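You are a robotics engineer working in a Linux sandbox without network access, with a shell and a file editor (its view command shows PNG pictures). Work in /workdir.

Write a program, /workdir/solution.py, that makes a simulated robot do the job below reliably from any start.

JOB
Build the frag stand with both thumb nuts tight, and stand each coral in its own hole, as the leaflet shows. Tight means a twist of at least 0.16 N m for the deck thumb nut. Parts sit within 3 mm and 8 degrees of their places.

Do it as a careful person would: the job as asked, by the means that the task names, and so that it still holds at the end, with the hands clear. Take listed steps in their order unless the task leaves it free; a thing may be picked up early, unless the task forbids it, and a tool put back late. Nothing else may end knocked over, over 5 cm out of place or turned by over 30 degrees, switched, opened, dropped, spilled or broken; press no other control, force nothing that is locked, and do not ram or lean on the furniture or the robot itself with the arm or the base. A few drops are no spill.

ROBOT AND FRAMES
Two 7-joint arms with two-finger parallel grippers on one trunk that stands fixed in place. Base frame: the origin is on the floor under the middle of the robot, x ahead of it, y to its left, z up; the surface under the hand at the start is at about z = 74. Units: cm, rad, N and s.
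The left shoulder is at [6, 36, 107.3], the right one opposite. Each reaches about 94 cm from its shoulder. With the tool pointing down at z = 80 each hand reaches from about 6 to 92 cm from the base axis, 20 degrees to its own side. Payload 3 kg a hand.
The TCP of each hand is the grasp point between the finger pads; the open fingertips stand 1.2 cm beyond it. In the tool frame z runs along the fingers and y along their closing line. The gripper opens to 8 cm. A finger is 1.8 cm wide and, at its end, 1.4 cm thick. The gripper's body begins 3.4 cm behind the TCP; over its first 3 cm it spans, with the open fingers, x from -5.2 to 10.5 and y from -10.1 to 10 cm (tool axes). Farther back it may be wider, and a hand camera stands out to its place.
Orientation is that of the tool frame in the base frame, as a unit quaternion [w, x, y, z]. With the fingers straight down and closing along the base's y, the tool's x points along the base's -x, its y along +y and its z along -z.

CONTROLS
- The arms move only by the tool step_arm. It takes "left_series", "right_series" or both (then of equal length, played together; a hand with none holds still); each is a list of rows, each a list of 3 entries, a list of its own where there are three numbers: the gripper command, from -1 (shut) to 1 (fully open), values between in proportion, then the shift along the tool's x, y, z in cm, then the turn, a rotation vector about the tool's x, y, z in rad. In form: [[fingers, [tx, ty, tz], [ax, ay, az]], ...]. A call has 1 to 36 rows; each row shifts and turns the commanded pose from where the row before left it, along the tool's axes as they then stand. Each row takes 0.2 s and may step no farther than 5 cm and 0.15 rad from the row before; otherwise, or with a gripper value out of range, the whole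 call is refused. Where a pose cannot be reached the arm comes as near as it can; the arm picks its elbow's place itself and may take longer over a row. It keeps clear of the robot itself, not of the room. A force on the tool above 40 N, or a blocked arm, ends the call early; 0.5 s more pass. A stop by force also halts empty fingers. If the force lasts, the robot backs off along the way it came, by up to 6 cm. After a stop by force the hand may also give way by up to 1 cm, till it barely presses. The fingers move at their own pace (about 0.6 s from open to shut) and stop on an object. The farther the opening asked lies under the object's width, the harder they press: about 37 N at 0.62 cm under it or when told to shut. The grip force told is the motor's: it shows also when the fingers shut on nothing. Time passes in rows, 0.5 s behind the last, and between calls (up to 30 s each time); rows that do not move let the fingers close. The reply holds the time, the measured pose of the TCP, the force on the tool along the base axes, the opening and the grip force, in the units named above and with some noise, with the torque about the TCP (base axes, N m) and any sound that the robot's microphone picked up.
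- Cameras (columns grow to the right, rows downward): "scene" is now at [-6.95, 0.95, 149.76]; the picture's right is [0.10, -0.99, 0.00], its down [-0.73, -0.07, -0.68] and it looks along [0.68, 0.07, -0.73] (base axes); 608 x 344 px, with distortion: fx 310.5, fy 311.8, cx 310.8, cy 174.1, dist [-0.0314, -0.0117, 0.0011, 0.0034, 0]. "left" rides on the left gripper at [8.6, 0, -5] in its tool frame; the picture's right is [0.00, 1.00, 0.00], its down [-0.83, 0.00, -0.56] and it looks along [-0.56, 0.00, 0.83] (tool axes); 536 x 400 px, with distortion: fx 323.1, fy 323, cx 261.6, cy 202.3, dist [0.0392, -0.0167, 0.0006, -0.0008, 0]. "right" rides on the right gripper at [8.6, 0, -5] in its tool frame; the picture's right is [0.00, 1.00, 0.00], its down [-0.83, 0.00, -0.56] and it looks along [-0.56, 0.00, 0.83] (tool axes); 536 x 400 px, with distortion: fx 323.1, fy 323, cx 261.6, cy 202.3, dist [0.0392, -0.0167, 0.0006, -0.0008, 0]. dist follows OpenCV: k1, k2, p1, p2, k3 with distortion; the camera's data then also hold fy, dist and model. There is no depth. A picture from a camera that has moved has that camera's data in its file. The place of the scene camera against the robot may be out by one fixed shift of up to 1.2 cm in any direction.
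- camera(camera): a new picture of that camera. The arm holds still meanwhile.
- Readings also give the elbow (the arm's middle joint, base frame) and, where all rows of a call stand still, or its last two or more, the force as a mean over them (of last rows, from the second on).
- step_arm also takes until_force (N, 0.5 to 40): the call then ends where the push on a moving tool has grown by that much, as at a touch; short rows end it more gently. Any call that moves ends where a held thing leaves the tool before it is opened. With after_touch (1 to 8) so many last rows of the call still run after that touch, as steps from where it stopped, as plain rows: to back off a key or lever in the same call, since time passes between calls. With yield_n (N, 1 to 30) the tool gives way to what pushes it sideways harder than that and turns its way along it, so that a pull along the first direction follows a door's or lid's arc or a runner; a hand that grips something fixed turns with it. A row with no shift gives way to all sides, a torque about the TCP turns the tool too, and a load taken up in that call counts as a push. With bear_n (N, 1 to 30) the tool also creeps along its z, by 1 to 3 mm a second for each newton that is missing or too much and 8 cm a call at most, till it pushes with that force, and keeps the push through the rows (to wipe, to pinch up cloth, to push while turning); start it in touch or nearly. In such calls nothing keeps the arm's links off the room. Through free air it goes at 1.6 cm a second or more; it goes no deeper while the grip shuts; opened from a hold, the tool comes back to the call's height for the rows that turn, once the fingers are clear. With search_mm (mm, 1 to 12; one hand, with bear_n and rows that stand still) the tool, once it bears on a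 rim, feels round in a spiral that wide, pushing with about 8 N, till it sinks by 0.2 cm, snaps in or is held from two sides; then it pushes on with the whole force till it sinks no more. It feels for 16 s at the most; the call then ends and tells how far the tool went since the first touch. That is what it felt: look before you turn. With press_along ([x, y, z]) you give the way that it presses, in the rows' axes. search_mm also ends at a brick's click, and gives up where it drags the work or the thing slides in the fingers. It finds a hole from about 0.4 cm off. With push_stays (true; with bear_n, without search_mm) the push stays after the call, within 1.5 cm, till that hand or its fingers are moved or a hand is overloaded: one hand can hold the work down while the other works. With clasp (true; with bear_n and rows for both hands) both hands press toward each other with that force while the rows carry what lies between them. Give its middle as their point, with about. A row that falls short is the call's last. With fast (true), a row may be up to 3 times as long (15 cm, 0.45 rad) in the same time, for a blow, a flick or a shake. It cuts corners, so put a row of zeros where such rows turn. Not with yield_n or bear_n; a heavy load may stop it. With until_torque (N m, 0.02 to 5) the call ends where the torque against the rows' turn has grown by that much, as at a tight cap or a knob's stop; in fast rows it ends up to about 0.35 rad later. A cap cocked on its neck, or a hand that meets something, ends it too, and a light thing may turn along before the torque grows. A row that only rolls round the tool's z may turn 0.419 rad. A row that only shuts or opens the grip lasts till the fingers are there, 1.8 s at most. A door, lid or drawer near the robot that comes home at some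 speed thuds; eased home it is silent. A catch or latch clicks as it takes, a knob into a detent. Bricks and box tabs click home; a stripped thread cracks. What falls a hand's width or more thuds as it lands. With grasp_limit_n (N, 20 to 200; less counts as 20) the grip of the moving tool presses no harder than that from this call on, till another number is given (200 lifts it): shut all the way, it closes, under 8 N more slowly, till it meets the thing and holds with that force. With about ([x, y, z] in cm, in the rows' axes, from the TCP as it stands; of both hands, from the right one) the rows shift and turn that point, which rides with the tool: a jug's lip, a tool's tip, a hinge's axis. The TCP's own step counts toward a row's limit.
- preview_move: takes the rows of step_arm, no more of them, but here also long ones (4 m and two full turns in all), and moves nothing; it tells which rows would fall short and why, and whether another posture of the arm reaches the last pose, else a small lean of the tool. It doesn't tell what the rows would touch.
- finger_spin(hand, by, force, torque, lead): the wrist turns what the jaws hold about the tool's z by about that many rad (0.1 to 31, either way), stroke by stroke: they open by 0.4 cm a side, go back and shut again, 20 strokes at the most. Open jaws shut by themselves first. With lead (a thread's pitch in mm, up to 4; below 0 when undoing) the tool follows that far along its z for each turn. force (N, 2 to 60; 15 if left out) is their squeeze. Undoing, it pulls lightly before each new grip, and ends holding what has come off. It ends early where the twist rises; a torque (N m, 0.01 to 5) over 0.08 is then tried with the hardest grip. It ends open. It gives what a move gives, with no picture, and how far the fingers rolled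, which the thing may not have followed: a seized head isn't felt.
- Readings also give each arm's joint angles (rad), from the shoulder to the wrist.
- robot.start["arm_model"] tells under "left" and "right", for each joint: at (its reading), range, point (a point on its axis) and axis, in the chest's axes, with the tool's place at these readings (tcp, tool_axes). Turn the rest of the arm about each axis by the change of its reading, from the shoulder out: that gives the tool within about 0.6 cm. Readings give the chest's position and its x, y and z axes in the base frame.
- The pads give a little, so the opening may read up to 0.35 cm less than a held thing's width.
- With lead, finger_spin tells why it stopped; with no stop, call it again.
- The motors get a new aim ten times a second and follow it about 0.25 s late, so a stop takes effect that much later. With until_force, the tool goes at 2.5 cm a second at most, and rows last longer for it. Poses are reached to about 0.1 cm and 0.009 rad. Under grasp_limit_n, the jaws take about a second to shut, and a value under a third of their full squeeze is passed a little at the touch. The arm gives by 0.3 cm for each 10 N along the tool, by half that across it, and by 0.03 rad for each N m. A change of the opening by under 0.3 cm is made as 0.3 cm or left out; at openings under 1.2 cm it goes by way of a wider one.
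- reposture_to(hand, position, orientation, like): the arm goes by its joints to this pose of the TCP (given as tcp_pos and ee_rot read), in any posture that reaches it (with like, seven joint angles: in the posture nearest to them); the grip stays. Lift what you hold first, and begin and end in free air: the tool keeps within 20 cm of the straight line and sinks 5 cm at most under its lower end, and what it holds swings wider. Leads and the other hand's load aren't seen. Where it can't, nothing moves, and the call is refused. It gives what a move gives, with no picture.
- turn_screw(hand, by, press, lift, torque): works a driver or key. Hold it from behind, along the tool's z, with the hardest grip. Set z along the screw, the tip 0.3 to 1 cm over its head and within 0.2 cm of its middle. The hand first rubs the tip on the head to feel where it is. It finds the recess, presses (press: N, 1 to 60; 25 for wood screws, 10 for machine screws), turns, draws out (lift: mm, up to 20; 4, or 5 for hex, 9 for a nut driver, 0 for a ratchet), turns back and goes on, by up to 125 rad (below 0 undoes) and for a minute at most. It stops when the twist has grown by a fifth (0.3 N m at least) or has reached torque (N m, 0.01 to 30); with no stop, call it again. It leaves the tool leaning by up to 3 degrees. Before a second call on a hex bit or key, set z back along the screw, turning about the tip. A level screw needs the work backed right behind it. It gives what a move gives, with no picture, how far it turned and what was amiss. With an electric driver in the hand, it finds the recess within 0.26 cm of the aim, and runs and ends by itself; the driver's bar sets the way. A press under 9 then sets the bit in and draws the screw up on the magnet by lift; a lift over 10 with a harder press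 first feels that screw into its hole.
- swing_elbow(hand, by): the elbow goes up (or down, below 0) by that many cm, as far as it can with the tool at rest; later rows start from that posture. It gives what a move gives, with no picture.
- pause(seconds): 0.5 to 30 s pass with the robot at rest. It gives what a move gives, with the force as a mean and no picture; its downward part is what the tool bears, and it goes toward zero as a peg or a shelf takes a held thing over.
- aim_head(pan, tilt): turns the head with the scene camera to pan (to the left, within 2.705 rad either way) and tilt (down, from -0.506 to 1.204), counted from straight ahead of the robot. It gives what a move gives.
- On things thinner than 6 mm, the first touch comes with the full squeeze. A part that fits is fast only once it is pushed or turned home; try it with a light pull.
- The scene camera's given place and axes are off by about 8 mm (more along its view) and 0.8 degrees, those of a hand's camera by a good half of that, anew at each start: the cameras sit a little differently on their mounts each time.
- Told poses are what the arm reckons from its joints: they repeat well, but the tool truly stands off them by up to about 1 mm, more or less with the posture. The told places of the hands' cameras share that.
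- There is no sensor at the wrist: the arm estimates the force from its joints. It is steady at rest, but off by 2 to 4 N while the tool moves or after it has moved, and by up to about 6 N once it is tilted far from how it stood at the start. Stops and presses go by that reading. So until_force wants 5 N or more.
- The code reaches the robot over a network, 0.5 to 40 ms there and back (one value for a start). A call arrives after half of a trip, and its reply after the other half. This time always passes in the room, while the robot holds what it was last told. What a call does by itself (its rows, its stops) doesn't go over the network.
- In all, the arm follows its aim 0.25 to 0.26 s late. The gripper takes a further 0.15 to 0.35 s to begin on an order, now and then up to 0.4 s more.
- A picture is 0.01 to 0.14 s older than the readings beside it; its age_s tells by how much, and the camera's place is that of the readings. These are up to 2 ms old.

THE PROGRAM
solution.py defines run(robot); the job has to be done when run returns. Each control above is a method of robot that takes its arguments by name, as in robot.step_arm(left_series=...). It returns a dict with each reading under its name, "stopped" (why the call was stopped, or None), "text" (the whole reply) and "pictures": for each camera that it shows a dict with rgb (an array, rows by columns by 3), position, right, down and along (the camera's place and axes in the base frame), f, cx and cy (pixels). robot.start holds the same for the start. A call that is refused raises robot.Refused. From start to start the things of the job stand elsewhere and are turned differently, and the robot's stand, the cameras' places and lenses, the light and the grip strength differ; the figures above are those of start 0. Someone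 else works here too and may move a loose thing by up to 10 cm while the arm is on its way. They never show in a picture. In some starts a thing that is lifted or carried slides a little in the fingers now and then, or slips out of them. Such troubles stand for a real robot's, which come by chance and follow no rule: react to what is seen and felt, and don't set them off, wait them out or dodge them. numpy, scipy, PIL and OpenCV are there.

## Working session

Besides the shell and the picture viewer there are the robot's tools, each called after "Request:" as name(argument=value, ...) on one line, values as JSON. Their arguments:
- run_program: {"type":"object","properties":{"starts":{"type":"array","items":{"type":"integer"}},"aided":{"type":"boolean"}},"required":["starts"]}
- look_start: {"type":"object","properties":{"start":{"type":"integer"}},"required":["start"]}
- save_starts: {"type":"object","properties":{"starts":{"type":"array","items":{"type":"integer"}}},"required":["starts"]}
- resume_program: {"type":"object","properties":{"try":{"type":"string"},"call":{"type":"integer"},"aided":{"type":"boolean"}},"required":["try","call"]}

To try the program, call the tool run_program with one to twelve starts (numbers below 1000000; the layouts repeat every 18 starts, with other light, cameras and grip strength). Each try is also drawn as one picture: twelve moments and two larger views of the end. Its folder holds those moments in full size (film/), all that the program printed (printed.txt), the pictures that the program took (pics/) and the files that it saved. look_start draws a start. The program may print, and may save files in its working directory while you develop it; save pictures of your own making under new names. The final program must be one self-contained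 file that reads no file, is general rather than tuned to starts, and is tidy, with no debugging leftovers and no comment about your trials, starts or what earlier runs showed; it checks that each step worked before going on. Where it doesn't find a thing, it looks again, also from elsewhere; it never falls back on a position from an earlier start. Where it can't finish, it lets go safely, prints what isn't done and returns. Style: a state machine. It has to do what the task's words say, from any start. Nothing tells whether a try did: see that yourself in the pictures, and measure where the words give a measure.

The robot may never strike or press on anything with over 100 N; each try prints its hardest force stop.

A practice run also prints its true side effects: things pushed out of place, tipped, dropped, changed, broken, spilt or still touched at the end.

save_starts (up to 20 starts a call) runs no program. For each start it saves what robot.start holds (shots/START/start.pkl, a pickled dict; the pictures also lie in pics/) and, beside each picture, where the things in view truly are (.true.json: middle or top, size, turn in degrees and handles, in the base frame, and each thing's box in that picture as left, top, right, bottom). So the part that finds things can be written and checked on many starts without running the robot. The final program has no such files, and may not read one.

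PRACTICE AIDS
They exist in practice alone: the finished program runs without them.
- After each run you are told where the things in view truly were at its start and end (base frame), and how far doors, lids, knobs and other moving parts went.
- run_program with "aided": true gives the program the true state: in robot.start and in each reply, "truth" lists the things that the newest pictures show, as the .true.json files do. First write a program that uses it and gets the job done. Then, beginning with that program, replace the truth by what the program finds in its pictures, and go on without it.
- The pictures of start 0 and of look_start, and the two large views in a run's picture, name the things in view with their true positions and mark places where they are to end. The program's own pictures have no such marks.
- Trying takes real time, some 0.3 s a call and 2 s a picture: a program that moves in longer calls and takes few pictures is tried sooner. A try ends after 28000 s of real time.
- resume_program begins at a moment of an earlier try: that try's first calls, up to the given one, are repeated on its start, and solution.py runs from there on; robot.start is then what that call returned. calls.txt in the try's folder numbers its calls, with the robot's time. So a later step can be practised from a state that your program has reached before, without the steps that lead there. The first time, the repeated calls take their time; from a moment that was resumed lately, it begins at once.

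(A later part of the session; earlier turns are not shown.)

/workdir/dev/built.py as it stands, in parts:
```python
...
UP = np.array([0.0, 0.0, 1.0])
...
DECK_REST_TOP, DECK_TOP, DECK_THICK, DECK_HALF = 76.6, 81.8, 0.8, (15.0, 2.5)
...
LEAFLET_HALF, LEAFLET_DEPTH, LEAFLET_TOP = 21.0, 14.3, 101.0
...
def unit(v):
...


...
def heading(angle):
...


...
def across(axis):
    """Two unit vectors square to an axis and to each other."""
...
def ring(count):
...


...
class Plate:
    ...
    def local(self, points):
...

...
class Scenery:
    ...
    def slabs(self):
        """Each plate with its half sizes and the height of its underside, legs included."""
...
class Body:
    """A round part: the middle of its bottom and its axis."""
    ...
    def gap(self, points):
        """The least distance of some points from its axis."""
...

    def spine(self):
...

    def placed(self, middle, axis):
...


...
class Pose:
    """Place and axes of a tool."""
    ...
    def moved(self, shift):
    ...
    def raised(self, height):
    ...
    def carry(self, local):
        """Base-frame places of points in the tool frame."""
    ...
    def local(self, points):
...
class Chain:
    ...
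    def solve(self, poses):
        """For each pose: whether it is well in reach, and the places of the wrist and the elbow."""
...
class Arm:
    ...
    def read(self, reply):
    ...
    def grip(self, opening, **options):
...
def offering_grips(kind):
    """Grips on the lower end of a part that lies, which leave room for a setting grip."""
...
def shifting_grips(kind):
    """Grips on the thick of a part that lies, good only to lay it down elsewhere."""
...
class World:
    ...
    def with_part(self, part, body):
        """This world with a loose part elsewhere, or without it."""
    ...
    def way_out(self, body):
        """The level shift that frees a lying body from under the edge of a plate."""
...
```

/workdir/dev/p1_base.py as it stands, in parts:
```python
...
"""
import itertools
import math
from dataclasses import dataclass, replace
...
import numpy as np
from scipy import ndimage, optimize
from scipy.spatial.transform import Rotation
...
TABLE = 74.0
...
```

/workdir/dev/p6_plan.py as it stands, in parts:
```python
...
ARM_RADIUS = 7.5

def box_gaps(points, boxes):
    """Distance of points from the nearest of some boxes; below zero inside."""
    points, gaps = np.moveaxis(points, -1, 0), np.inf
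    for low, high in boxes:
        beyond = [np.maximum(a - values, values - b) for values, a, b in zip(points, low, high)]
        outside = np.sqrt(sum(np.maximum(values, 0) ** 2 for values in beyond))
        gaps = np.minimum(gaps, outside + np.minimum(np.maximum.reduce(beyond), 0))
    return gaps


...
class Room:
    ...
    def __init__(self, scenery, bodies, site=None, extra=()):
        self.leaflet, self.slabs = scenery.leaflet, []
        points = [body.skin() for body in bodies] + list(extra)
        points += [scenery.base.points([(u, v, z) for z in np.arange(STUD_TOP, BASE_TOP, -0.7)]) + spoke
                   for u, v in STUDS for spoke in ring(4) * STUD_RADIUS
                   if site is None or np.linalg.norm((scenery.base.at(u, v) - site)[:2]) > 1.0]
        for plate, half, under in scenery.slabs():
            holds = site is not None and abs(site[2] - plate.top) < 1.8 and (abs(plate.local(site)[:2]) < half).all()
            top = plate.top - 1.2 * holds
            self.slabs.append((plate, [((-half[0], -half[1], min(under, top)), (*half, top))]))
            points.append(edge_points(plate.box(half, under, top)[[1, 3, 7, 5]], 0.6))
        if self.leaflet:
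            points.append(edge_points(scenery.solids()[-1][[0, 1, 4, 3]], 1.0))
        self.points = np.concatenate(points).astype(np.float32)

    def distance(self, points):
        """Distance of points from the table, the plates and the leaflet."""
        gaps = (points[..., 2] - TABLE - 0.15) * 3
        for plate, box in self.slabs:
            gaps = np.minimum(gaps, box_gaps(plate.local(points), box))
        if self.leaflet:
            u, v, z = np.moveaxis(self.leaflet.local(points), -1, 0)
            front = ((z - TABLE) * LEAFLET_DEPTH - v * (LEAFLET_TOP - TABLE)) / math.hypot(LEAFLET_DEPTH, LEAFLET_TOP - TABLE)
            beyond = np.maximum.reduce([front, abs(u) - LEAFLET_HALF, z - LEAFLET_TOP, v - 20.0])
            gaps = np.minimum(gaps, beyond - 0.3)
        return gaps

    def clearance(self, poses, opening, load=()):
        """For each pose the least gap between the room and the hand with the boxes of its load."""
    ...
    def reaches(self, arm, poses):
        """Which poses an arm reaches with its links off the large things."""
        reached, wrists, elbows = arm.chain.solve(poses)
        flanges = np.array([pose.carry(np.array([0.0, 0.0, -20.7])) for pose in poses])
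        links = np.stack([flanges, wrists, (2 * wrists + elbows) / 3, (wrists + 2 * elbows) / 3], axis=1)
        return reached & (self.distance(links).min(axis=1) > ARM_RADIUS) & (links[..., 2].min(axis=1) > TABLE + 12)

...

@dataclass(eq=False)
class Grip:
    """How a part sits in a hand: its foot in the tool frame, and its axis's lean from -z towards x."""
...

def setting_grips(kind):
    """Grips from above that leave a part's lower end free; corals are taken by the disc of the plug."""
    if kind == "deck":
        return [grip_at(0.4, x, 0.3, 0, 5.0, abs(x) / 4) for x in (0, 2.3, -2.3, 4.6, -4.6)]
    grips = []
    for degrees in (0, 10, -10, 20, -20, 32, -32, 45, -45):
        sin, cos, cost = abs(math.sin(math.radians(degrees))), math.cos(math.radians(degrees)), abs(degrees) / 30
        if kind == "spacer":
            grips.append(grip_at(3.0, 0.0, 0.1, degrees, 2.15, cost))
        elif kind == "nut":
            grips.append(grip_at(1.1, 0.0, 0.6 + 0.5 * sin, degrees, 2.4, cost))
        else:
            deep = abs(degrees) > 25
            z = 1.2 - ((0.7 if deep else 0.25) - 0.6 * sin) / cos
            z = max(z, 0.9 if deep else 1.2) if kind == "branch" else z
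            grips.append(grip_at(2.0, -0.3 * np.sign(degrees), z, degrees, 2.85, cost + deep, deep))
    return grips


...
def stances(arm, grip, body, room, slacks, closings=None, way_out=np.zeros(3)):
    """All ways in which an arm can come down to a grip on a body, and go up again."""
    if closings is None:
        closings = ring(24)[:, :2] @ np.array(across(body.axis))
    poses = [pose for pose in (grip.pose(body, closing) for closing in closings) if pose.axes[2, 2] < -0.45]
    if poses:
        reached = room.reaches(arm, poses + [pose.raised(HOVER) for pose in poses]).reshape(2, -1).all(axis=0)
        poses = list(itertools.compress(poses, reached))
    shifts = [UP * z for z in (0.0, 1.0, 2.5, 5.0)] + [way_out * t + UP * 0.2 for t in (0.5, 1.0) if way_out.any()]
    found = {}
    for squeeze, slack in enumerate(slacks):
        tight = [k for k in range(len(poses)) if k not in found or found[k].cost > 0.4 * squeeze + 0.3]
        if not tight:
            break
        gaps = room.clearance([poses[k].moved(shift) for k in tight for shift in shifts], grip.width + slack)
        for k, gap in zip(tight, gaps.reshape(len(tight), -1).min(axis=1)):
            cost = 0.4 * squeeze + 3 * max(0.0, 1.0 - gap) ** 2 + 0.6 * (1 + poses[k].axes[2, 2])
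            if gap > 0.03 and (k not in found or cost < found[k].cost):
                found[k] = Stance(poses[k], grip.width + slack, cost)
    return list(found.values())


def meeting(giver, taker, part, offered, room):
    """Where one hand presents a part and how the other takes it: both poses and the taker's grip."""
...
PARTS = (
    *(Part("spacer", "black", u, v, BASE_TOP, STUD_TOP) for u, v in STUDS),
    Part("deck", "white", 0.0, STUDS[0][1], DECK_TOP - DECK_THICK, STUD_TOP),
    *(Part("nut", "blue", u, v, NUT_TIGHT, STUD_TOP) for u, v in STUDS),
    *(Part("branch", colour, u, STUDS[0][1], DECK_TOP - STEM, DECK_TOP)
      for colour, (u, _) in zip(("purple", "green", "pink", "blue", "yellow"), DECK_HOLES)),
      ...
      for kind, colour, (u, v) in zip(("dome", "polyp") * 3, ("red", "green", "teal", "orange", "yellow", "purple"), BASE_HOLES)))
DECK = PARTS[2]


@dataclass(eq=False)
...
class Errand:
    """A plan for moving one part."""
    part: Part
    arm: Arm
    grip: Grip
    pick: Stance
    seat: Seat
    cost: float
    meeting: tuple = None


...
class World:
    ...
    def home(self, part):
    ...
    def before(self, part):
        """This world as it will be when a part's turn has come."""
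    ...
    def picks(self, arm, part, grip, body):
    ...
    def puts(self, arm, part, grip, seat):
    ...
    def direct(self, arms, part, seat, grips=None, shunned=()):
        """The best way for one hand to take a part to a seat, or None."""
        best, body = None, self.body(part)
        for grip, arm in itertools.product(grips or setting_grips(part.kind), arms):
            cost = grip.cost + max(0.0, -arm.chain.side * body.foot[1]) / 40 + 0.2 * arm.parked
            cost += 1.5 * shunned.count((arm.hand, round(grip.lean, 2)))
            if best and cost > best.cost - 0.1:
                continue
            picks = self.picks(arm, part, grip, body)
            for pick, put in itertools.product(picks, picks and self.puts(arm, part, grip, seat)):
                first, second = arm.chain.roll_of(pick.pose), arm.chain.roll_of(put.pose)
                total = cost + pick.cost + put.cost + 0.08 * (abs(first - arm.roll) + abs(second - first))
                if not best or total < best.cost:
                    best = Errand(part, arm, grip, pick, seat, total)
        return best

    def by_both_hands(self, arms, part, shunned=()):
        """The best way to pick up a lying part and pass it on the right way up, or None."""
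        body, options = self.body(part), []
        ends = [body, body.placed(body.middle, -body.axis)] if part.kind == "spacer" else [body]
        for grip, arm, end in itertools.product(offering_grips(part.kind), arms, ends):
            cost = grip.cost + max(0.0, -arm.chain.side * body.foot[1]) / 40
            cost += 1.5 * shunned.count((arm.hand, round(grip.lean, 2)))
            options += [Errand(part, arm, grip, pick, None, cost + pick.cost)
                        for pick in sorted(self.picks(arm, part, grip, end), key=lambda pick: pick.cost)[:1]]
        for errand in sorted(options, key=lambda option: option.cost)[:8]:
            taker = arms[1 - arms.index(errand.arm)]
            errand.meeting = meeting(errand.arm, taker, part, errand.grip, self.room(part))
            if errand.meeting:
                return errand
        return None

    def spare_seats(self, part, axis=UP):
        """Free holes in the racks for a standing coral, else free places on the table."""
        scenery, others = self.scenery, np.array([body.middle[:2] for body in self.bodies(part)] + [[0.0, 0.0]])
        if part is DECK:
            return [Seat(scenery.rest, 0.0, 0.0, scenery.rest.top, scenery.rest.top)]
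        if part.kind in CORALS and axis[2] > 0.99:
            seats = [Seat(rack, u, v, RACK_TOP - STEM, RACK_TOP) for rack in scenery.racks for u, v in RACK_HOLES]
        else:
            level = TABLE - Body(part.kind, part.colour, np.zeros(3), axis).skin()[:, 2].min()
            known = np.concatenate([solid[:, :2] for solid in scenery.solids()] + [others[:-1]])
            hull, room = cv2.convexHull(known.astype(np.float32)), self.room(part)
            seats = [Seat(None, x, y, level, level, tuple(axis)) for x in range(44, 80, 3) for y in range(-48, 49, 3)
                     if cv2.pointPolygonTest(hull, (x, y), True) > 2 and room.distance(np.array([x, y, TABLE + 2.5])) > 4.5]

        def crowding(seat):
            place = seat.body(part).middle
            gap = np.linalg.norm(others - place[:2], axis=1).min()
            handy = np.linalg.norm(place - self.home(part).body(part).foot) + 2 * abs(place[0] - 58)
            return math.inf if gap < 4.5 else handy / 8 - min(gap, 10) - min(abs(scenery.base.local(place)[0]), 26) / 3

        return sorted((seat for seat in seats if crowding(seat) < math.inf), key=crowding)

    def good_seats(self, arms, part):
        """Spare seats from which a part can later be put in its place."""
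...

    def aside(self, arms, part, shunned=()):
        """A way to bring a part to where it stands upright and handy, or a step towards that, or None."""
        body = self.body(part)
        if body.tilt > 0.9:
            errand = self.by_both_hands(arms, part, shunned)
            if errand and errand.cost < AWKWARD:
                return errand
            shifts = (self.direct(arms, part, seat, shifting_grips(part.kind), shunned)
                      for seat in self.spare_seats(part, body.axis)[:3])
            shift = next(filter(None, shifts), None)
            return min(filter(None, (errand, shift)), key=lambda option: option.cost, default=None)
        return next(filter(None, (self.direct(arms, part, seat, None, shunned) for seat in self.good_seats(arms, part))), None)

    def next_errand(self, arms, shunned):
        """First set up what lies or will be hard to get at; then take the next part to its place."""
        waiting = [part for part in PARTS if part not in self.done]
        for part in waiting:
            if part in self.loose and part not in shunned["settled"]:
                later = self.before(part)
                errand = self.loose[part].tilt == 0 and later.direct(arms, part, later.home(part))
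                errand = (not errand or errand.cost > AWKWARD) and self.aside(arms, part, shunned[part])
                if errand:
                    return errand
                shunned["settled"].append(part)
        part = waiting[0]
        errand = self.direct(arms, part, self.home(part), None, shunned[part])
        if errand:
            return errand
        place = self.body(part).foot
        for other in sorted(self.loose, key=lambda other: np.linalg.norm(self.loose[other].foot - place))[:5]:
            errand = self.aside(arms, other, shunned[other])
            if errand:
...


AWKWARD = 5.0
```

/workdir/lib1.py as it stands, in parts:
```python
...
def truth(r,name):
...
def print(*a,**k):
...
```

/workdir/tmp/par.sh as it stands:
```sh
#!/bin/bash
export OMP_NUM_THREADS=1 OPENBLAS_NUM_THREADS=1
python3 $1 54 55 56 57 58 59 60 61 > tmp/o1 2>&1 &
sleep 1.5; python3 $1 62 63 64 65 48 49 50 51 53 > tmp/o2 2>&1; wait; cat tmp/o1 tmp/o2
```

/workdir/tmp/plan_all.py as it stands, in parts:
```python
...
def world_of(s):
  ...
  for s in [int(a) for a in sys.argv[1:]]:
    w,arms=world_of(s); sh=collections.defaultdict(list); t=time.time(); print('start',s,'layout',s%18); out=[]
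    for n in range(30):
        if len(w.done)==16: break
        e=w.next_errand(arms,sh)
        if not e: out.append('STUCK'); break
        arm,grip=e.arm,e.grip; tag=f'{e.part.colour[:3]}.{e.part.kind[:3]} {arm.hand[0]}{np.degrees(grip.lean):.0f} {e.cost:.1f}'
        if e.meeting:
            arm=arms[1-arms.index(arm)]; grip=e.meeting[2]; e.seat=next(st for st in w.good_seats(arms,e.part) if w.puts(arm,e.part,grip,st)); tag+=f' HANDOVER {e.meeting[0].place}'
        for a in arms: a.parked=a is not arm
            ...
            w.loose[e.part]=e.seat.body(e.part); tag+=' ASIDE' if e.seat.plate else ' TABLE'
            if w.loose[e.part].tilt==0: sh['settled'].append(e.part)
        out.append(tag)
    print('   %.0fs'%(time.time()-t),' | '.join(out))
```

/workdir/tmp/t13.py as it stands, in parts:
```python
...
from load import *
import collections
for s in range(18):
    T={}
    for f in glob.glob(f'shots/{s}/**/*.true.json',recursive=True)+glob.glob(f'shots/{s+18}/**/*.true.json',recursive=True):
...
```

```bash
cd /workdir && python3 - <<'EOF'
p='dev/p6_plan.py'; s=open(p).read()
old=s[s.index('@dataclass(eq=False)\nclass Grip:'):s.index('def setting_grips')]
new='''def frame(axis, line):
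    """Axes that begin with a given one and go on as nearly along a line as they can."""
    second = unit(line - axis * (line @ axis))
    return np.c_[axis, second, np.cross(axis, second)]


@dataclass(eq=False)
class Grip:
    """How a part sits in a hand: its foot and its axis in the tool frame."""
    foot: np.ndarray
    axis: np.ndarray
    width: float
    cost: float = 0.0
    deep: bool = False

    @property
    def lean(self):
        """The axis's lean from -z towards x, in whole degrees."""
        return round(math.degrees(math.atan2(self.axis[0], -self.axis[2])))

    def body(self, part, pose):
        return Body(part.kind, part.colour, pose.carry(self.foot), pose.axes @ self.axis)

    def pose(self, body, closing):
        """The tool's pose for this grip on a body, with the fingers closing about along a line."""
        axes = frame(body.axis, closing) @ frame(self.axis, np.eye(3)[1]).T
        return Pose(body.foot - axes @ self.foot, axes)

    def as_seen(self, body, pose):
        return replace(self, foot=pose.local(body.foot), axis=body.axis @ pose.axes)

    def as_taken(self, body, pose):
        """This grip as it comes out when the fingers shut on a body and centre it."""
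        seen = self.as_seen(body, pose)
        return replace(self, foot=seen.foot * [1, 0, 1], axis=unit(seen.axis * [1, 0, 1]))

    def boxes(self, part):
        """The held part's extent in the tool frame."""
        if part.kind == "deck":
            return [(self.foot - [*DECK_HALF, DECK_THICK], self.foot + [*DECK_HALF, 0.0])]
        skin = Body(part.kind, part.colour, self.foot, self.axis).skin()
        return [(skin.min(axis=0), skin.max(axis=0))]


def grip_at(height, x, z, degrees, width, cost, deep=False):
    """The grip that has the point at a height on the part's axis at (x, z) in the tool frame."""
    axis = np.array([math.sin(math.radians(degrees)), 0.0, -math.cos(math.radians(degrees))])
    return Grip(np.array([x, 0.0, z]) - axis * height, axis, width, cost, deep)


'''
s=s.replace(old,new).replace('round(grip.lean, 2)','grip.lean')
s=s.replace('''    part: Part
    arm: Arm
    grip: Grip
''','''    part: Part
    body: Body
    arm: Arm
    grip: Grip
''').replace('Errand(part, arm, grip, pick, seat, total)','Errand(part, body, arm, grip, pick, seat, total)').replace('Errand(part, arm, grip, pick, None,','Errand(part, end, arm, grip, pick, None,')
open(p,'w').write(s)
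EOF
cat > tmp/t16.py <<'EOF'
import sys; sys.path.insert(0,'/workdir/dev'); sys.path.insert(0,'/workdir/tmp')
from plan_all import *
w,arms=world_of(63); part=PARTS[14]; b=w.body(part); print(part,b, w.scenery.leaflet, w.scenery.leaflet.local(b.foot))
room=w.room(part); arm=arms[1]
for g in setting_grips('dome'):
    P=[g.pose(b,c) for c in ring(24)]
    r0=arm.chain.solve(P)[0]; r1=arm.chain.solve([p.raised(7) for p in P])[0]; r2=room.reaches(arm,P); c=room.clearance(P,g.width+.9)
    print(g.lean,''.join('.x'[int(v)] for v in r0),''.join('.x'[int(v)] for v in r1),''.join('.x'[int(v)] for v in r2),c[r0])
EOF
python3 tmp/t16.py
```

```text
yellow dome coral Body(kind='dome', colour='yellow', foot=array([ 92.1, -15.3,  74. ]), axis=array([0., 0., 1.])) Plate(x=np.float64(84.30465359592459), y=np.float64(10.549150995444014), yaw=np.float64(-1.457809587772819), top=101.0) [26.56  4.83 74.  ]
0 ........................ ........................ ........................ []
10 ........................ ........................ ........................ []
-10 ........................ ........................ ........................ []
20 ........................ ........................ ........................ []
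-20 ........................ ........................ ........................ []
32 ........................ ..................xx.... ........................ []
-32 ........................ ......xxx............... ........................ []
45 ..................xx.... .................xxx.... ..................x..... [-1.32  0.78]
-45 ......xxx............... .....xxxxx.............. ......x.x............... [-4.19 -4.19 -4.19]
```

```bash
cd /workdir && python3 - <<'EOF'
p='dev/p6_plan.py'; s=open(p).read()
s=s.replace('''def box_gaps(points, boxes):
    """Distance of points from the nearest of some boxes; below zero inside."""
    points, gaps = np.moveaxis(points, -1, 0), np.inf
    for low, high in boxes:
        beyond = [np.maximum(a - values, values - b) for values, a, b in zip(points, low, high)]
        outside = np.sqrt(sum(np.maximum(values, 0) ** 2 for values in beyond))
        gaps = np.minimum(gaps, outside + np.minimum(np.maximum.reduce(beyond), 0))
    return gaps
''','''def solid_gaps(beyond):
    """Distance from a solid, given the distances beyond its faces; below zero inside."""
    return np.sqrt(sum(np.maximum(values, 0) ** 2 for values in beyond)) + np.minimum(np.maximum.reduce(beyond), 0)


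def box_gaps(points, boxes):
    """Distance of points from the nearest of some boxes."""
    points, gaps = np.moveaxis(points, -1, 0), np.inf
    for low, high in boxes:
        gaps = np.minimum(gaps, solid_gaps([np.maximum(a - values, values - b) for values, a, b in zip(points, low, high)]))
    return gaps
''')
s=s.replace('''            beyond = np.maximum.reduce([front, abs(u) - LEAFLET_HALF, z - LEAFLET_TOP, v - 20.0])
            gaps = np.minimum(gaps, beyond - 0.3)''','''            gaps = np.minimum(gaps, solid_gaps([np.maximum.reduce([front, z - LEAFLET_TOP, v - 20.0]), abs(u) - LEAFLET_HALF]) - 0.3)''')
s=s.replace("32, -32, 45, -45):","32, -32, 44, -44, 53):").replace("closings = ring(24)","closings = ring(36)")
old=s[s.index('    def next_errand'):s.index('AWKWARD = 5.0')]
new='''    def next_errand(self, arms, shunned, settled):
        """First set up what lies or will be hard to get at; then take the next part to its place.

        `settled` holds the parts that have been weighed up for that since they last moved.
        """
        waiting = [part for part in PARTS if part not in self.done]
        for part in sorted((part for part in waiting if part in self.loose), key=lambda part: self.loose[part].tilt == 0):
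            if part not in settled:
                later = self.before(part)
                errand = self.loose[part].tilt == 0 and later.direct(arms, part, later.home(part))
                if not errand or errand.cost > AWKWARD:
                    other = self.aside(arms, part, shunned[part])
                    if other and (not errand or other.cost < errand.cost - 1):
                        return other
                settled.add(part)
        part = waiting[0]
        errand = self.direct(arms, part, self.home(part), None, shunned[part])
        if errand:
            return errand
        place = self.body(part).middle
        near = sorted((body.gap(place), PARTS.index(other)) for other, body in self.loose.items())
        errands = (self.aside(arms, PARTS[k], shunned[PARTS[k]]) for gap, k in near if gap < 16)
        return next(filter(None, errands), None)


'''
s=s.replace(old,new).replace("AWKWARD = 5.0\n\n\n","")
s=s.replace("DECK = PARTS[2]\n","DECK = PARTS[2]\nAWKWARD = 5.0\n")
open(p,'w').write(s)
p='tmp/plan_all.py'; s=open(p).read()
s=s.replace("sh=collections.defaultdict(list);","sh=collections.defaultdict(list); st=set();").replace("next_errand(arms,sh)","next_errand(arms,sh,st)").replace("sh['settled'].append(e.part)","st.add(e.part)").replace("np.degrees(grip.lean)","grip.lean").replace("next(st for st in w.good_seats(arms,e.part) if w.puts(arm,e.part,grip,st))","next(q for q in w.good_seats(arms,e.part) if w.puts(arm,e.part,grip,q))")
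s=s.replace("        out.append(tag)","        if e.cost>1.5 and e.part not in PARTS[11:] or e.cost>3.5 or not e.seat.final: out.append(tag)")
s=s.replace("        pass\n","        if s in (51,53): found['black']=[Body('spacer','black',np.array([*t['centre'][:2],74.]),UP) for t in truth['deck spacer']]\n")
open(p,'w').write(s)
EOF
time tmp/par.sh tmp/plan_all.py
```

```text
start 54 layout 0
   15s tea.dom l-20 3.5
start 55 layout 1
   14s bla.spa r20 2.2
start 56 layout 2
   13s pur.bra r-10 0.4 ASIDE | pin.bra l20 3.9
start 57 layout 3
   14s whi.dec l0 3.3 | tea.dom l-20 3.7
start 58 layout 4
   14s blu.nut r10 0.7 TABLE | yel.bra r0 2.1
start 59 layout 5
   16s tea.dom l0 0.0 ASIDE
start 60 layout 6
   11s 
start 61 layout 7
   14s 
start 62 layout 8
   16s red.dom l110 1.3 TABLE | red.dom l-110 0.3 HANDOVER [50.  0. 92.] ASIDE | ora.pol r0 0.0 ASIDE
start 63 layout 9
   33s blu.nut r-10 1.3 TABLE | tea.dom l-10 4.2 | STUCK
start 64 layout 10
   66s pur.pol r90 3.5 TABLE | pur.pol r90 4.6 TABLE | pur.pol r90 4.6 TABLE | pur.pol r90 4.6 TABLE | pur.pol r90 4.6 TABLE | pur.pol r90 4.6 TABLE | pur.pol r90 4.6 TABLE | pur.pol r90 4.6 TABLE | pur.pol r90 4.6 TABLE | pur.pol r90 4.6 TABLE | pur.pol r90 4.6 TABLE | pur.pol r90 4.6 TABLE | pur.pol r90 4.6 TABLE | pur.pol r90 4.6 TABLE | pur.pol r90 4.6 TABLE | pur.pol r90 4.6 TABLE | pur.pol r90 4.6 TABLE | pur.pol r90 4.6 TABLE | pur.pol r90 4.6 TABLE | pur.pol r90 4.6 TABLE | pur.pol r90 4.6 TABLE | pur.pol r90 4.6 TABLE | pur.pol r90 4.6 TABLE | pur.pol r90 4.6 TABLE | pur.pol r90 4.6 TABLE | pur.pol r90 4.6 TABLE | pur.pol r90 4.6 TABLE | pur.pol r90 4.6 TABLE | pur.pol r90 4.6 TABLE | pur.pol r90 4.6 TABLE
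start 65 layout 11
   14s tea.dom r-20 3.8
start 48 layout 12
   15s pur.bra r90 0.5 HANDOVER [50.  0. 92.] ASIDE | pur.pol l-130 0.6 HANDOVER [50.  0. 92.] ASIDE
start 49 layout 13
   13s blu.nut r0 1.5
start 50 layout 14
   16s pin.bra l110 0.3 HANDOVER [50.  0. 92.] ASIDE | blu.nut l-10 0.7 TABLE | blu.nut r0 2.8
start 51 layout 15
   19s blu.bra r110 2.2 HANDOVER [50.  0. 92.] ASIDE | yel.dom r110 3.2 TABLE | yel.dom r-110 0.8 HANDOVER [50.  0. 92.] ASIDE | ora.pol l-10 3.6
start 53 layout 17
   19s ora.pol l-90 0.6 HANDOVER [50.  0. 92.] ASIDE | yel.dom r130 0.9 HANDOVER [50.  0. 92.] ASIDE | blu.nut r20 1.8 TABLE
real	4m0.212s
user	6m13.837s
sys	0m5.561s
```

```bash
cd /workdir && python3 - <<'EOF'
p='dev/p6_plan.py'; s=open(p).read()
s=s.replace("closings = ring(36)[:, :2] @ np.array(across(body.axis))","closings = ring(36)[:, :2] @ frame(body.axis, UP if body.tilt > 0.3 else heading(0.0)).T[1:]")
s=s.replace('''                if not errand or errand.cost > AWKWARD:
                    other = self.aside(arms, part, shunned[part])
                    if other and (not errand or other.cost < errand.cost - 1):
                        return other
''','''                effort = errand.pick.cost + errand.grip.cost if errand else math.inf
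                other = effort > 2.0 and self.aside(arms, part, shunned[part])
                if other and other.cost < effort - 1:
                    return other
''')
open(p,'w').write(s)
EOF
cat > tmp/t16.py <<'EOF'
import sys; sys.path.insert(0,'/workdir/dev'); sys.path.insert(0,'/workdir/tmp')
from plan_all import *
w,arms=world_of(63); part=PARTS[14]; b=w.body(part)
room=w.room(part); arm=arms[1]
for g in setting_grips('dome')[5:]:
    P=[g.pose(b,c) for c in ring(72)]
    r0,W,E=arm.chain.solve(P); r1=arm.chain.solve([p.raised(7) for p in P])[0]; r2=room.reaches(arm,P); r3=room.reaches(arm,[p.raised(7) for p in P]); c=room.clearance(P,g.width+.9); c5=room.clearance([p.raised(5) for p in P],g.width+.9)
    print(g.lean,np.flatnonzero(r0),r1[r0],r2[r0],r3[r0],c[r0],c5[r0],W[r0][:,2], room.distance(W[r0]))
    print([ (round(s.cost,1)) for s in w.picks(arm,part,g,b)])
    seat=w.spare_seats(part)[0]; print('puts',[round(s.cost,1) for s in w.puts(arm,part,g,seat)])
print(w.aside(arms,part))
EOF
python3 tmp/t16.py
```

```text
32 [] [] [] [] [] [] [] []
[]
puts [np.float64(0.1), np.float64(0.1), np.float64(0.1), np.float64(0.1), np.float64(0.9), np.float64(0.7), np.float64(0.7), np.float64(0.3), np.float64(0.1), np.float64(1.1), np.float64(1.3), np.float64(2.0), np.float64(0.1), np.float64(0.1), np.float64(0.1), np.float64(0.1), np.float64(0.1), np.float64(0.1), np.float64(0.1)]
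-32 [] [] [] [] [] [] [] []
[]
puts [np.float64(0.1), np.float64(0.1), np.float64(0.1), np.float64(0.1), np.float64(0.1), np.float64(0.9), np.float64(0.7), np.float64(0.7)]
44 [52 53 54 55 56 57 58] [ True  True  True  True  True  True  True] [ True  True  True False False False False] [ True  True  True  True  True  True  True] [-2.96 -2.18 -1.39 -0.59  0.19  0.73  1.08] [-0.62  0.16  0.82  1.02  1.3   1.62  1.87] [87.91 87.24 86.57 86.   85.64 85.57 85.82] [11.51 10.84 10.18  9.61  9.25  9.18  9.42]
[]
puts [np.float64(0.2), np.float64(0.2), np.float64(0.2), np.float64(0.2), np.float64(0.3), np.float64(2.5), np.float64(0.2), np.float64(0.7)]
-44 [16 17 18 19 20 21 22 23 24 25] [ True  True  True  True  True  True  True  True  True  True] [ True  True  True False False False False  True  True  True] [ True  True  True  True  True  True  True  True  True  True] [-3.61 -3.61 -3.61 -3.61 -3.61 -3.61 -3.61 -3.61 -3.61 -3.61] [-0.62  0.16  0.82  1.02  1.3   1.62  1.87  1.86  1.87  1.91] [87.91 87.24 86.57 86.   85.64 85.57 85.82 86.32 86.97 87.65] [11.51 10.84 10.17  9.61  9.24  9.17  9.42  9.92 10.57 11.28]
[]
puts []
53 [50 51 52 53 54 55 56 57 58 59] [ True  True  True  True  True  True  True  True  True  True] [ True  True  True False False False False False False False] [ True  True  True  True  True  True  True  True  True  True] [-4.02 -3.24 -2.45 -1.65 -0.85 -0.05  0.73  1.01  1.18  1.38] [-1.68 -0.9  -0.11  0.69  0.94  1.23  1.55  1.83  1.91  1.9 ] [87.92 87.54 86.87 85.82 84.52 83.25 82.37 82.2  82.68 82.69] [11.52 11.14 10.47  9.52  8.34  7.08  6.07  5.8   6.28  6.46]
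[]
puts [np.float64(1.3), np.float64(1.2), np.float64(1.1), np.float64(1.3), np.float64(1.2), np.float64(1.8), np.float64(2.2)]
None
```

```bash
cd /workdir && python3 - <<'EOF'
p='dev/p6_plan.py'; s=open(p).read()
s=s.replace('''        return reached & (self.distance(links).min(axis=1) > ARM_RADIUS) & (links[..., 2].min(axis=1) > TABLE + 12)''','''        gaps = np.minimum.reduce([self.distance(links), links[..., 2] - TABLE - 1, self.tree.query(links)[0]])
        return reached & (gaps.min(axis=1) > ARM_RADIUS)''')
s=s.replace("Which poses an arm reaches with its links off the large things.","Which poses an arm reaches with its links clear of the room.")
s=s.replace('''        self.points = np.concatenate(points).astype(np.float32)
''','''        self.points = np.concatenate(points).astype(np.float32)
        self.tree = spatial.cKDTree(self.points)
''')
open(p,'w').write(s)
p='dev/p1_base.py'; s=open(p).read()
s=s.replace("from scipy import ndimage, optimize","from scipy import ndimage, optimize, spatial").replace("import itertools\n","import collections\nimport itertools\n")
open(p,'w').write(s)
EOF
(python3 tmp/plan_all.py 63 56 55 > tmp/o1 & python3 tmp/plan_all.py 64 51 62 >tmp/o2; wait; cat tmp/o1 tmp/o2)
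```

```text
start 63 layout 9
   27s blu.nut r-10 1.3 TABLE | tea.dom l-10 4.2 | yel.dom r44 6.5
start 56 layout 2
   15s pur.bra r-10 0.4 ASIDE | pin.bra l-20 0.9 ASIDE
start 55 layout 1
   17s bla.spa r20 2.2
start 64 layout 10
   133s pur.pol r70 6.5 TABLE | pur.pol r-70 5.5 TABLE | pur.pol r-70 4.6 TABLE | pur.pol r-70 4.6 TABLE | pur.pol r-70 4.6 TABLE | pur.pol r-70 4.6 TABLE | pur.pol r-70 4.6 TABLE | pur.pol r-70 4.6 TABLE | pur.pol r-70 4.6 TABLE | pur.pol r-70 4.6 TABLE | pur.pol r-70 4.6 TABLE | pur.pol r-70 4.6 TABLE | pur.pol r-70 4.6 TABLE | pur.pol r-70 4.6 TABLE | pur.pol r-70 4.6 TABLE | pur.pol r-70 4.6 TABLE | pur.pol r-70 4.6 TABLE | pur.pol r-70 4.6 TABLE | pur.pol r-70 4.6 TABLE | pur.pol r-70 4.6 TABLE | pur.pol r-70 4.6 TABLE | pur.pol r-70 4.6 TABLE | pur.pol r-70 4.6 TABLE | pur.pol r-70 4.6 TABLE | pur.pol r-70 4.6 TABLE | pur.pol r-70 4.6 TABLE | pur.pol r-70 4.6 TABLE | pur.pol r-70 4.6 TABLE | pur.pol r-70 4.6 TABLE | pur.pol r-70 4.6 TABLE
start 51 layout 15
   25s blu.bra r110 2.1 HANDOVER [50.  0. 92.] ASIDE | yel.dom r110 5.5 TABLE | yel.dom r130 0.5 HANDOVER [50.  0. 92.] ASIDE | ora.pol l-10 3.6
start 62 layout 8
   18s red.dom l-110 1.1 TABLE | red.dom l-110 0.3 HANDOVER [50.  0. 92.] ASIDE | ora.pol r0 0.0 ASIDE
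```

```bash
cd /workdir && cat > tmp/t16.py <<'EOF'
import sys; sys.path.insert(0,'/workdir/dev'); sys.path.insert(0,'/workdir/tmp')
from plan_all import *
w,arms=world_of(64); part=PARTS[15]; b=w.body(part); print(b, b.skin()[:,2].min(), np.degrees(b.tilt), w.way_out(b))
for s in w.scenery.slabs()[:3]: print(s[0].local(b.spine()[[0,-1]]))
for w2 in (w, w.with_part(part,w.spare_seats(part,b.axis)[0].body(part))):
  b=w2.body(part); print(b)
  for g in offering_grips('polyp')+shifting_grips('polyp')[:6]:
    P=[g.pose(b,c) for c in ring(2)[:,:2]@frame(b.axis,UP).T[:0:-1]]
    P=[p for p in P if p.axes[2,2]<0]
    print(g.lean,g.foot,[(p.place[2].round(2),p.axes[2,2].round(2)) for p in P],P and w2.room(part).clearance(P,g.width+.9),[round(s.cost,1) for a in arms for s in w2.picks(a,part,g,b)][:4])
EOF
python3 tmp/t16.py | sed 's/np.float64//g'
```

```text
Body(kind='polyp', colour='purple', foot=array([59.75, 15.91, 75.08]), axis=array([-0.02, -0.97,  0.26])) 74.07065837239524 75.01954593334433 [-0.    0.12  0.  ]
[[-19.14   2.34  75.08]
 [-15.08   2.46  76.16]]
[[ -0.43  -6.12  75.08]
 [ -0.17 -10.17  76.16]]
[[ 1.82 45.63 75.08]
 [ 1.94 41.57 76.16]]
Body(kind='polyp', colour='purple', foot=array([59.75, 15.91, 75.08]), axis=array([-0.02, -0.97,  0.26]))
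110 [-0.23  0.    0.22] [((75.39), (-0.82))] [-1.07] []
-110 [0.23 0.   0.22] [((75.39), (-0.82))] [-2.55] []
90 [-0.5  0.   0.3] [((75.5), (-0.97))] [-0.57] []
-90 [0.5 0.  0.3] [((75.5), (-0.97))] [-0.57] []
130 [-0.1   0.    0.22] [((75.28), (-0.57))] [-1.8] []
-130 [0.1  0.   0.22] [((75.28), (-0.57))] [-14.14] []
110 [-0.38  0.    0.61] [((75.79), (-0.82))] [-0.66] []
-110 [0.38 0.   0.61] [((75.79), (-0.82))] [-1.33] []
155 [-0.09  0.    0.12] [((75.18), (-0.17))] [-9.97] []
-155 [0.09 0.   0.12] [((75.18), (-0.17))] [-26.55] []
90 [-0.5   0.    0.75] [((75.93), (-0.97))] [-0.29] []
-90 [0.5  0.   0.75] [((75.93), (-0.97))] [-0.29] []
130 [-0.32  0.    0.48] [((75.62), (-0.57))] [-1.18] []
-130 [0.32 0.   0.48] [((75.62), (-0.57))] [-13.14] []
180 [-0.   0.  -0.2] [] [] []
155 [-0.26  0.    0.2 ] [((75.37), (-0.17))] [-9.42] []
-155 [0.26 0.   0.2 ] [((75.37), (-0.17))] [-26.] []
180 [-0.   0.  -0.2] [] [] []
90 [-2.   0.   0.3] [((75.88), (-0.97))] [0.56] [(0.7), (0.7)]
-90 [2.  0.  0.3] [((75.88), (-0.97))] [-0.22] []
70 [-1.88  0.    0.98] [((75.89), (-1.0))] [-0.53] []
-70 [1.88 0.   0.98] [((75.89), (-1.0))] [-1.21] []
110 [-1.88  0.   -0.38] [((75.84), (-0.82))] [0.03] [(3.3)]
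-110 [ 1.88  0.   -0.38] [((75.84), (-0.82))] [-1.19] []
Body(kind='polyp', colour='purple', foot=array([ 71.  , -27.  ,  75.01]), axis=array([-0.02, -0.97,  0.26]))
110 [-0.23  0.    0.22] [((75.32), (-0.82))] [-2.48] []
-110 [0.23 0.   0.22] [((75.32), (-0.82))] [-2.76] []
90 [-0.5  0.   0.3] [((75.42), (-0.97))] [-1.94] []
-90 [0.5 0.  0.3] [((75.42), (-0.97))] [-1.94] []
130 [-0.1   0.    0.22] [((75.21), (-0.57))] [-3.13] []
-130 [0.1  0.   0.22] [((75.21), (-0.57))] [-14.35] []
110 [-0.38  0.    0.61] [((75.72), (-0.82))] [-2.28] []
-110 [0.38 0.   0.61] [((75.72), (-0.82))] [-2.28] []
155 [-0.09  0.    0.12] [((75.11), (-0.17))] [-10.18] []
-155 [0.09 0.   0.12] [((75.11), (-0.17))] [-26.76] []
90 [-0.5   0.    0.75] [((75.86), (-0.97))] [-1.73] []
-90 [0.5  0.   0.75] [((75.86), (-0.97))] [-1.73] []
130 [-0.32  0.    0.48] [((75.55), (-0.57))] [-2.97] []
-130 [0.32 0.   0.48] [((75.55), (-0.57))] [-13.35] []
180 [-0.   0.  -0.2] [] [] []
155 [-0.26  0.    0.2 ] [((75.29), (-0.17))] [-9.63] []
-155 [0.26 0.   0.2 ] [((75.29), (-0.17))] [-26.21] []
180 [-0.   0.  -0.2] [] [] []
90 [-2.   0.   0.3] [((75.81), (-0.97))] [-1.83] []
-90 [2.  0.  0.3] [((75.81), (-0.97))] [-1.83] []
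70 [-1.88  0.    0.98] [((75.82), (-1.0))] [-1.5] []
-70 [1.88 0.   0.98] [((75.82), (-1.0))] [-1.5] []
110 [-1.88  0.   -0.38] [((75.77), (-0.82))] [-2.34] []
-110 [ 1.88  0.   -0.38] [((75.77), (-0.82))] [-2.34] []
```

```bash
cd /workdir && python3 - <<'EOF'
p='dev/p6_plan.py'; s=open(p).read()
old=s[s.index('    def by_both_hands'):s.index('    def spare_seats')]
new='''    def offers(self, arms, part, grips, shunned=()):
        """Ways to pick up a lying part by its lower end, the best first."""
        body, options = self.body(part), []
        ends = [body, body.placed(body.middle, -body.axis)] if part.kind == "spacer" else [body]
        for grip, arm, end in itertools.product(grips, arms, ends):
            cost = grip.cost + max(0.0, -arm.chain.side * body.foot[1]) / 40 + 1.5 * shunned.count((arm.hand, grip.lean))
            options += [Errand(part, end, arm, grip, pick, None, cost + pick.cost)
                        for pick in sorted(self.picks(arm, part, grip, end), key=lambda pick: pick.cost)[:1]]
        return sorted(options, key=lambda option: option.cost)

    def by_both_hands(self, arms, part, shunned=()):
        """The best way to pick up a lying part and pass it on the right way up, or None."""
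        for errand in self.offers(arms, part, offering_grips(part.kind), shunned)[:8]:
            taker = arms[1 - arms.index(errand.arm)]
            errand.meeting = meeting(errand.arm, taker, part, errand.grip, self.room(part))
            if errand.meeting:
                return errand
        return None

'''
s=s.replace(old,new)
old=s[s.index('    def aside'):s.index('    def next_errand')]
new='''    def open_seats(self, arms, part, axis):
        """Places on the table where a lying part could be picked up by its lower end with ease."""
        for seat in self.spare_seats(part, axis)[:36:3]:
            offers = self.with_part(part, seat.body(part)).offers(arms, part, offering_grips(part.kind)[:8])
            if offers and offers[0].cost < 2.0:
                yield seat

    def aside(self, arms, part, shunned=()):
        """A way to bring a part to where it stands upright and handy, or a step towards that, or None."""
        body = self.body(part)
        if body.tilt < LYING:
            errands = (self.direct(arms, part, seat, None, shunned) for seat in self.good_seats(arms, part))
            return next(filter(None, errands), None)
        errand = self.by_both_hands(arms, part, shunned)
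        if errand and errand.cost < 2.5:
            return errand
        shifts = (self.direct(arms, part, seat, shifting_grips(part.kind), shunned)
                  for seat in itertools.islice(self.open_seats(arms, part, body.axis), 3))
        shift = next(filter(None, shifts), None)
        return shift if shift and (not errand or shift.cost < errand.cost - 1) else errand

'''
s=s.replace(old,new).replace("AWKWARD = 5.0\n","AWKWARD, LYING = 5.0, 0.9\n")
open(p,'w').write(s)
EOF
(python3 tmp/plan_all.py 64 48 53 > tmp/o1 & python3 tmp/plan_all.py 50 51 62 >tmp/o2; wait; cat tmp/o1 tmp/o2)
```

```text
start 64 layout 10
   30s blu.nut r10 0.5 TABLE | STUCK
start 48 layout 12
   19s pur.bra r90 0.5 HANDOVER [50.  0. 92.] ASIDE | pur.pol l-130 0.6 HANDOVER [50.  0. 92.] ASIDE
start 53 layout 17
   23s ora.pol l90 0.7 HANDOVER [50.  0. 92.] ASIDE | yel.dom r110 0.8 HANDOVER [50.  0. 92.] ASIDE | blu.nut r20 1.8 TABLE
start 50 layout 14
   22s pin.bra l-110 0.3 HANDOVER [50.  0. 92.] ASIDE | blu.nut l-10 0.7 TABLE | blu.nut r0 1.2 TABLE
start 51 layout 15
   23s blu.bra r110 2.1 HANDOVER [50.  0. 92.] ASIDE | yel.dom r110 5.5 TABLE | yel.dom r130 0.5 HANDOVER [50.  0. 92.] ASIDE | ora.pol l-10 3.6
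start 62 layout 8
   18s red.dom l-110 1.1 TABLE | red.dom l-110 0.3 HANDOVER [50.  0. 92.] ASIDE | ora.pol r0 0.0 ASIDE
```

```bash
cd /workdir && cat > tmp/t16.py <<'EOF'
import sys; sys.path.insert(0,'/workdir/dev'); sys.path.insert(0,'/workdir/tmp')
from plan_all import *
w,arms=world_of(64); part=PARTS[15]; b=w.body(part)
print([(g.lean,round(g.cost,2)) for g in offering_grips('polyp')])
for seat in w.spare_seats(part,b.axis)[:36:3]:
    w2=w.with_part(part,seat.body(part)); O=w2.offers(arms,part,offering_grips('polyp'))
    e=w.direct(arms,part,seat,shifting_grips('polyp'))
    print(seat.u,seat.v,[(o.grip.lean,round(o.cost,1)) for o in O[:3]], e and (e.grip.lean,round(e.cost,1),round(e.pick.cost,1)))
EOF
python3 tmp/t16.py | sed 's/np.float64//g'
```

```text
[(110, 0.3), (-110, 0.3), (90, 0.5), (-90, 0.5), (130, 0.5), (-130, 0.5), (110, 0.75), (-110, 0.75), (155, 0.75), (-155, 0.75), (90, 0.95), (-90, 0.95), (130, 0.95), (-130, 0.95), (180, 1.0), (155, 1.2), (-155, 1.2), (180, 1.45)]
71 -27 [] None
74 18 [(90, (1.0)), (-90, (1.0)), (110, (2.7))] (90, (1.0), (0.5))
74 15 [(90, (1.0)), (-90, (1.0)), (110, (2.7))] (90, (1.0), (0.5))
77 15 [(90, (1.0)), (-90, (1.0)), (110, (2.7))] (90, (1.0), (0.5))
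68 9 [] (70, (5.8), (2.0))
71 6 [] (90, (1.9), (0.3))
74 -6 [] None
```

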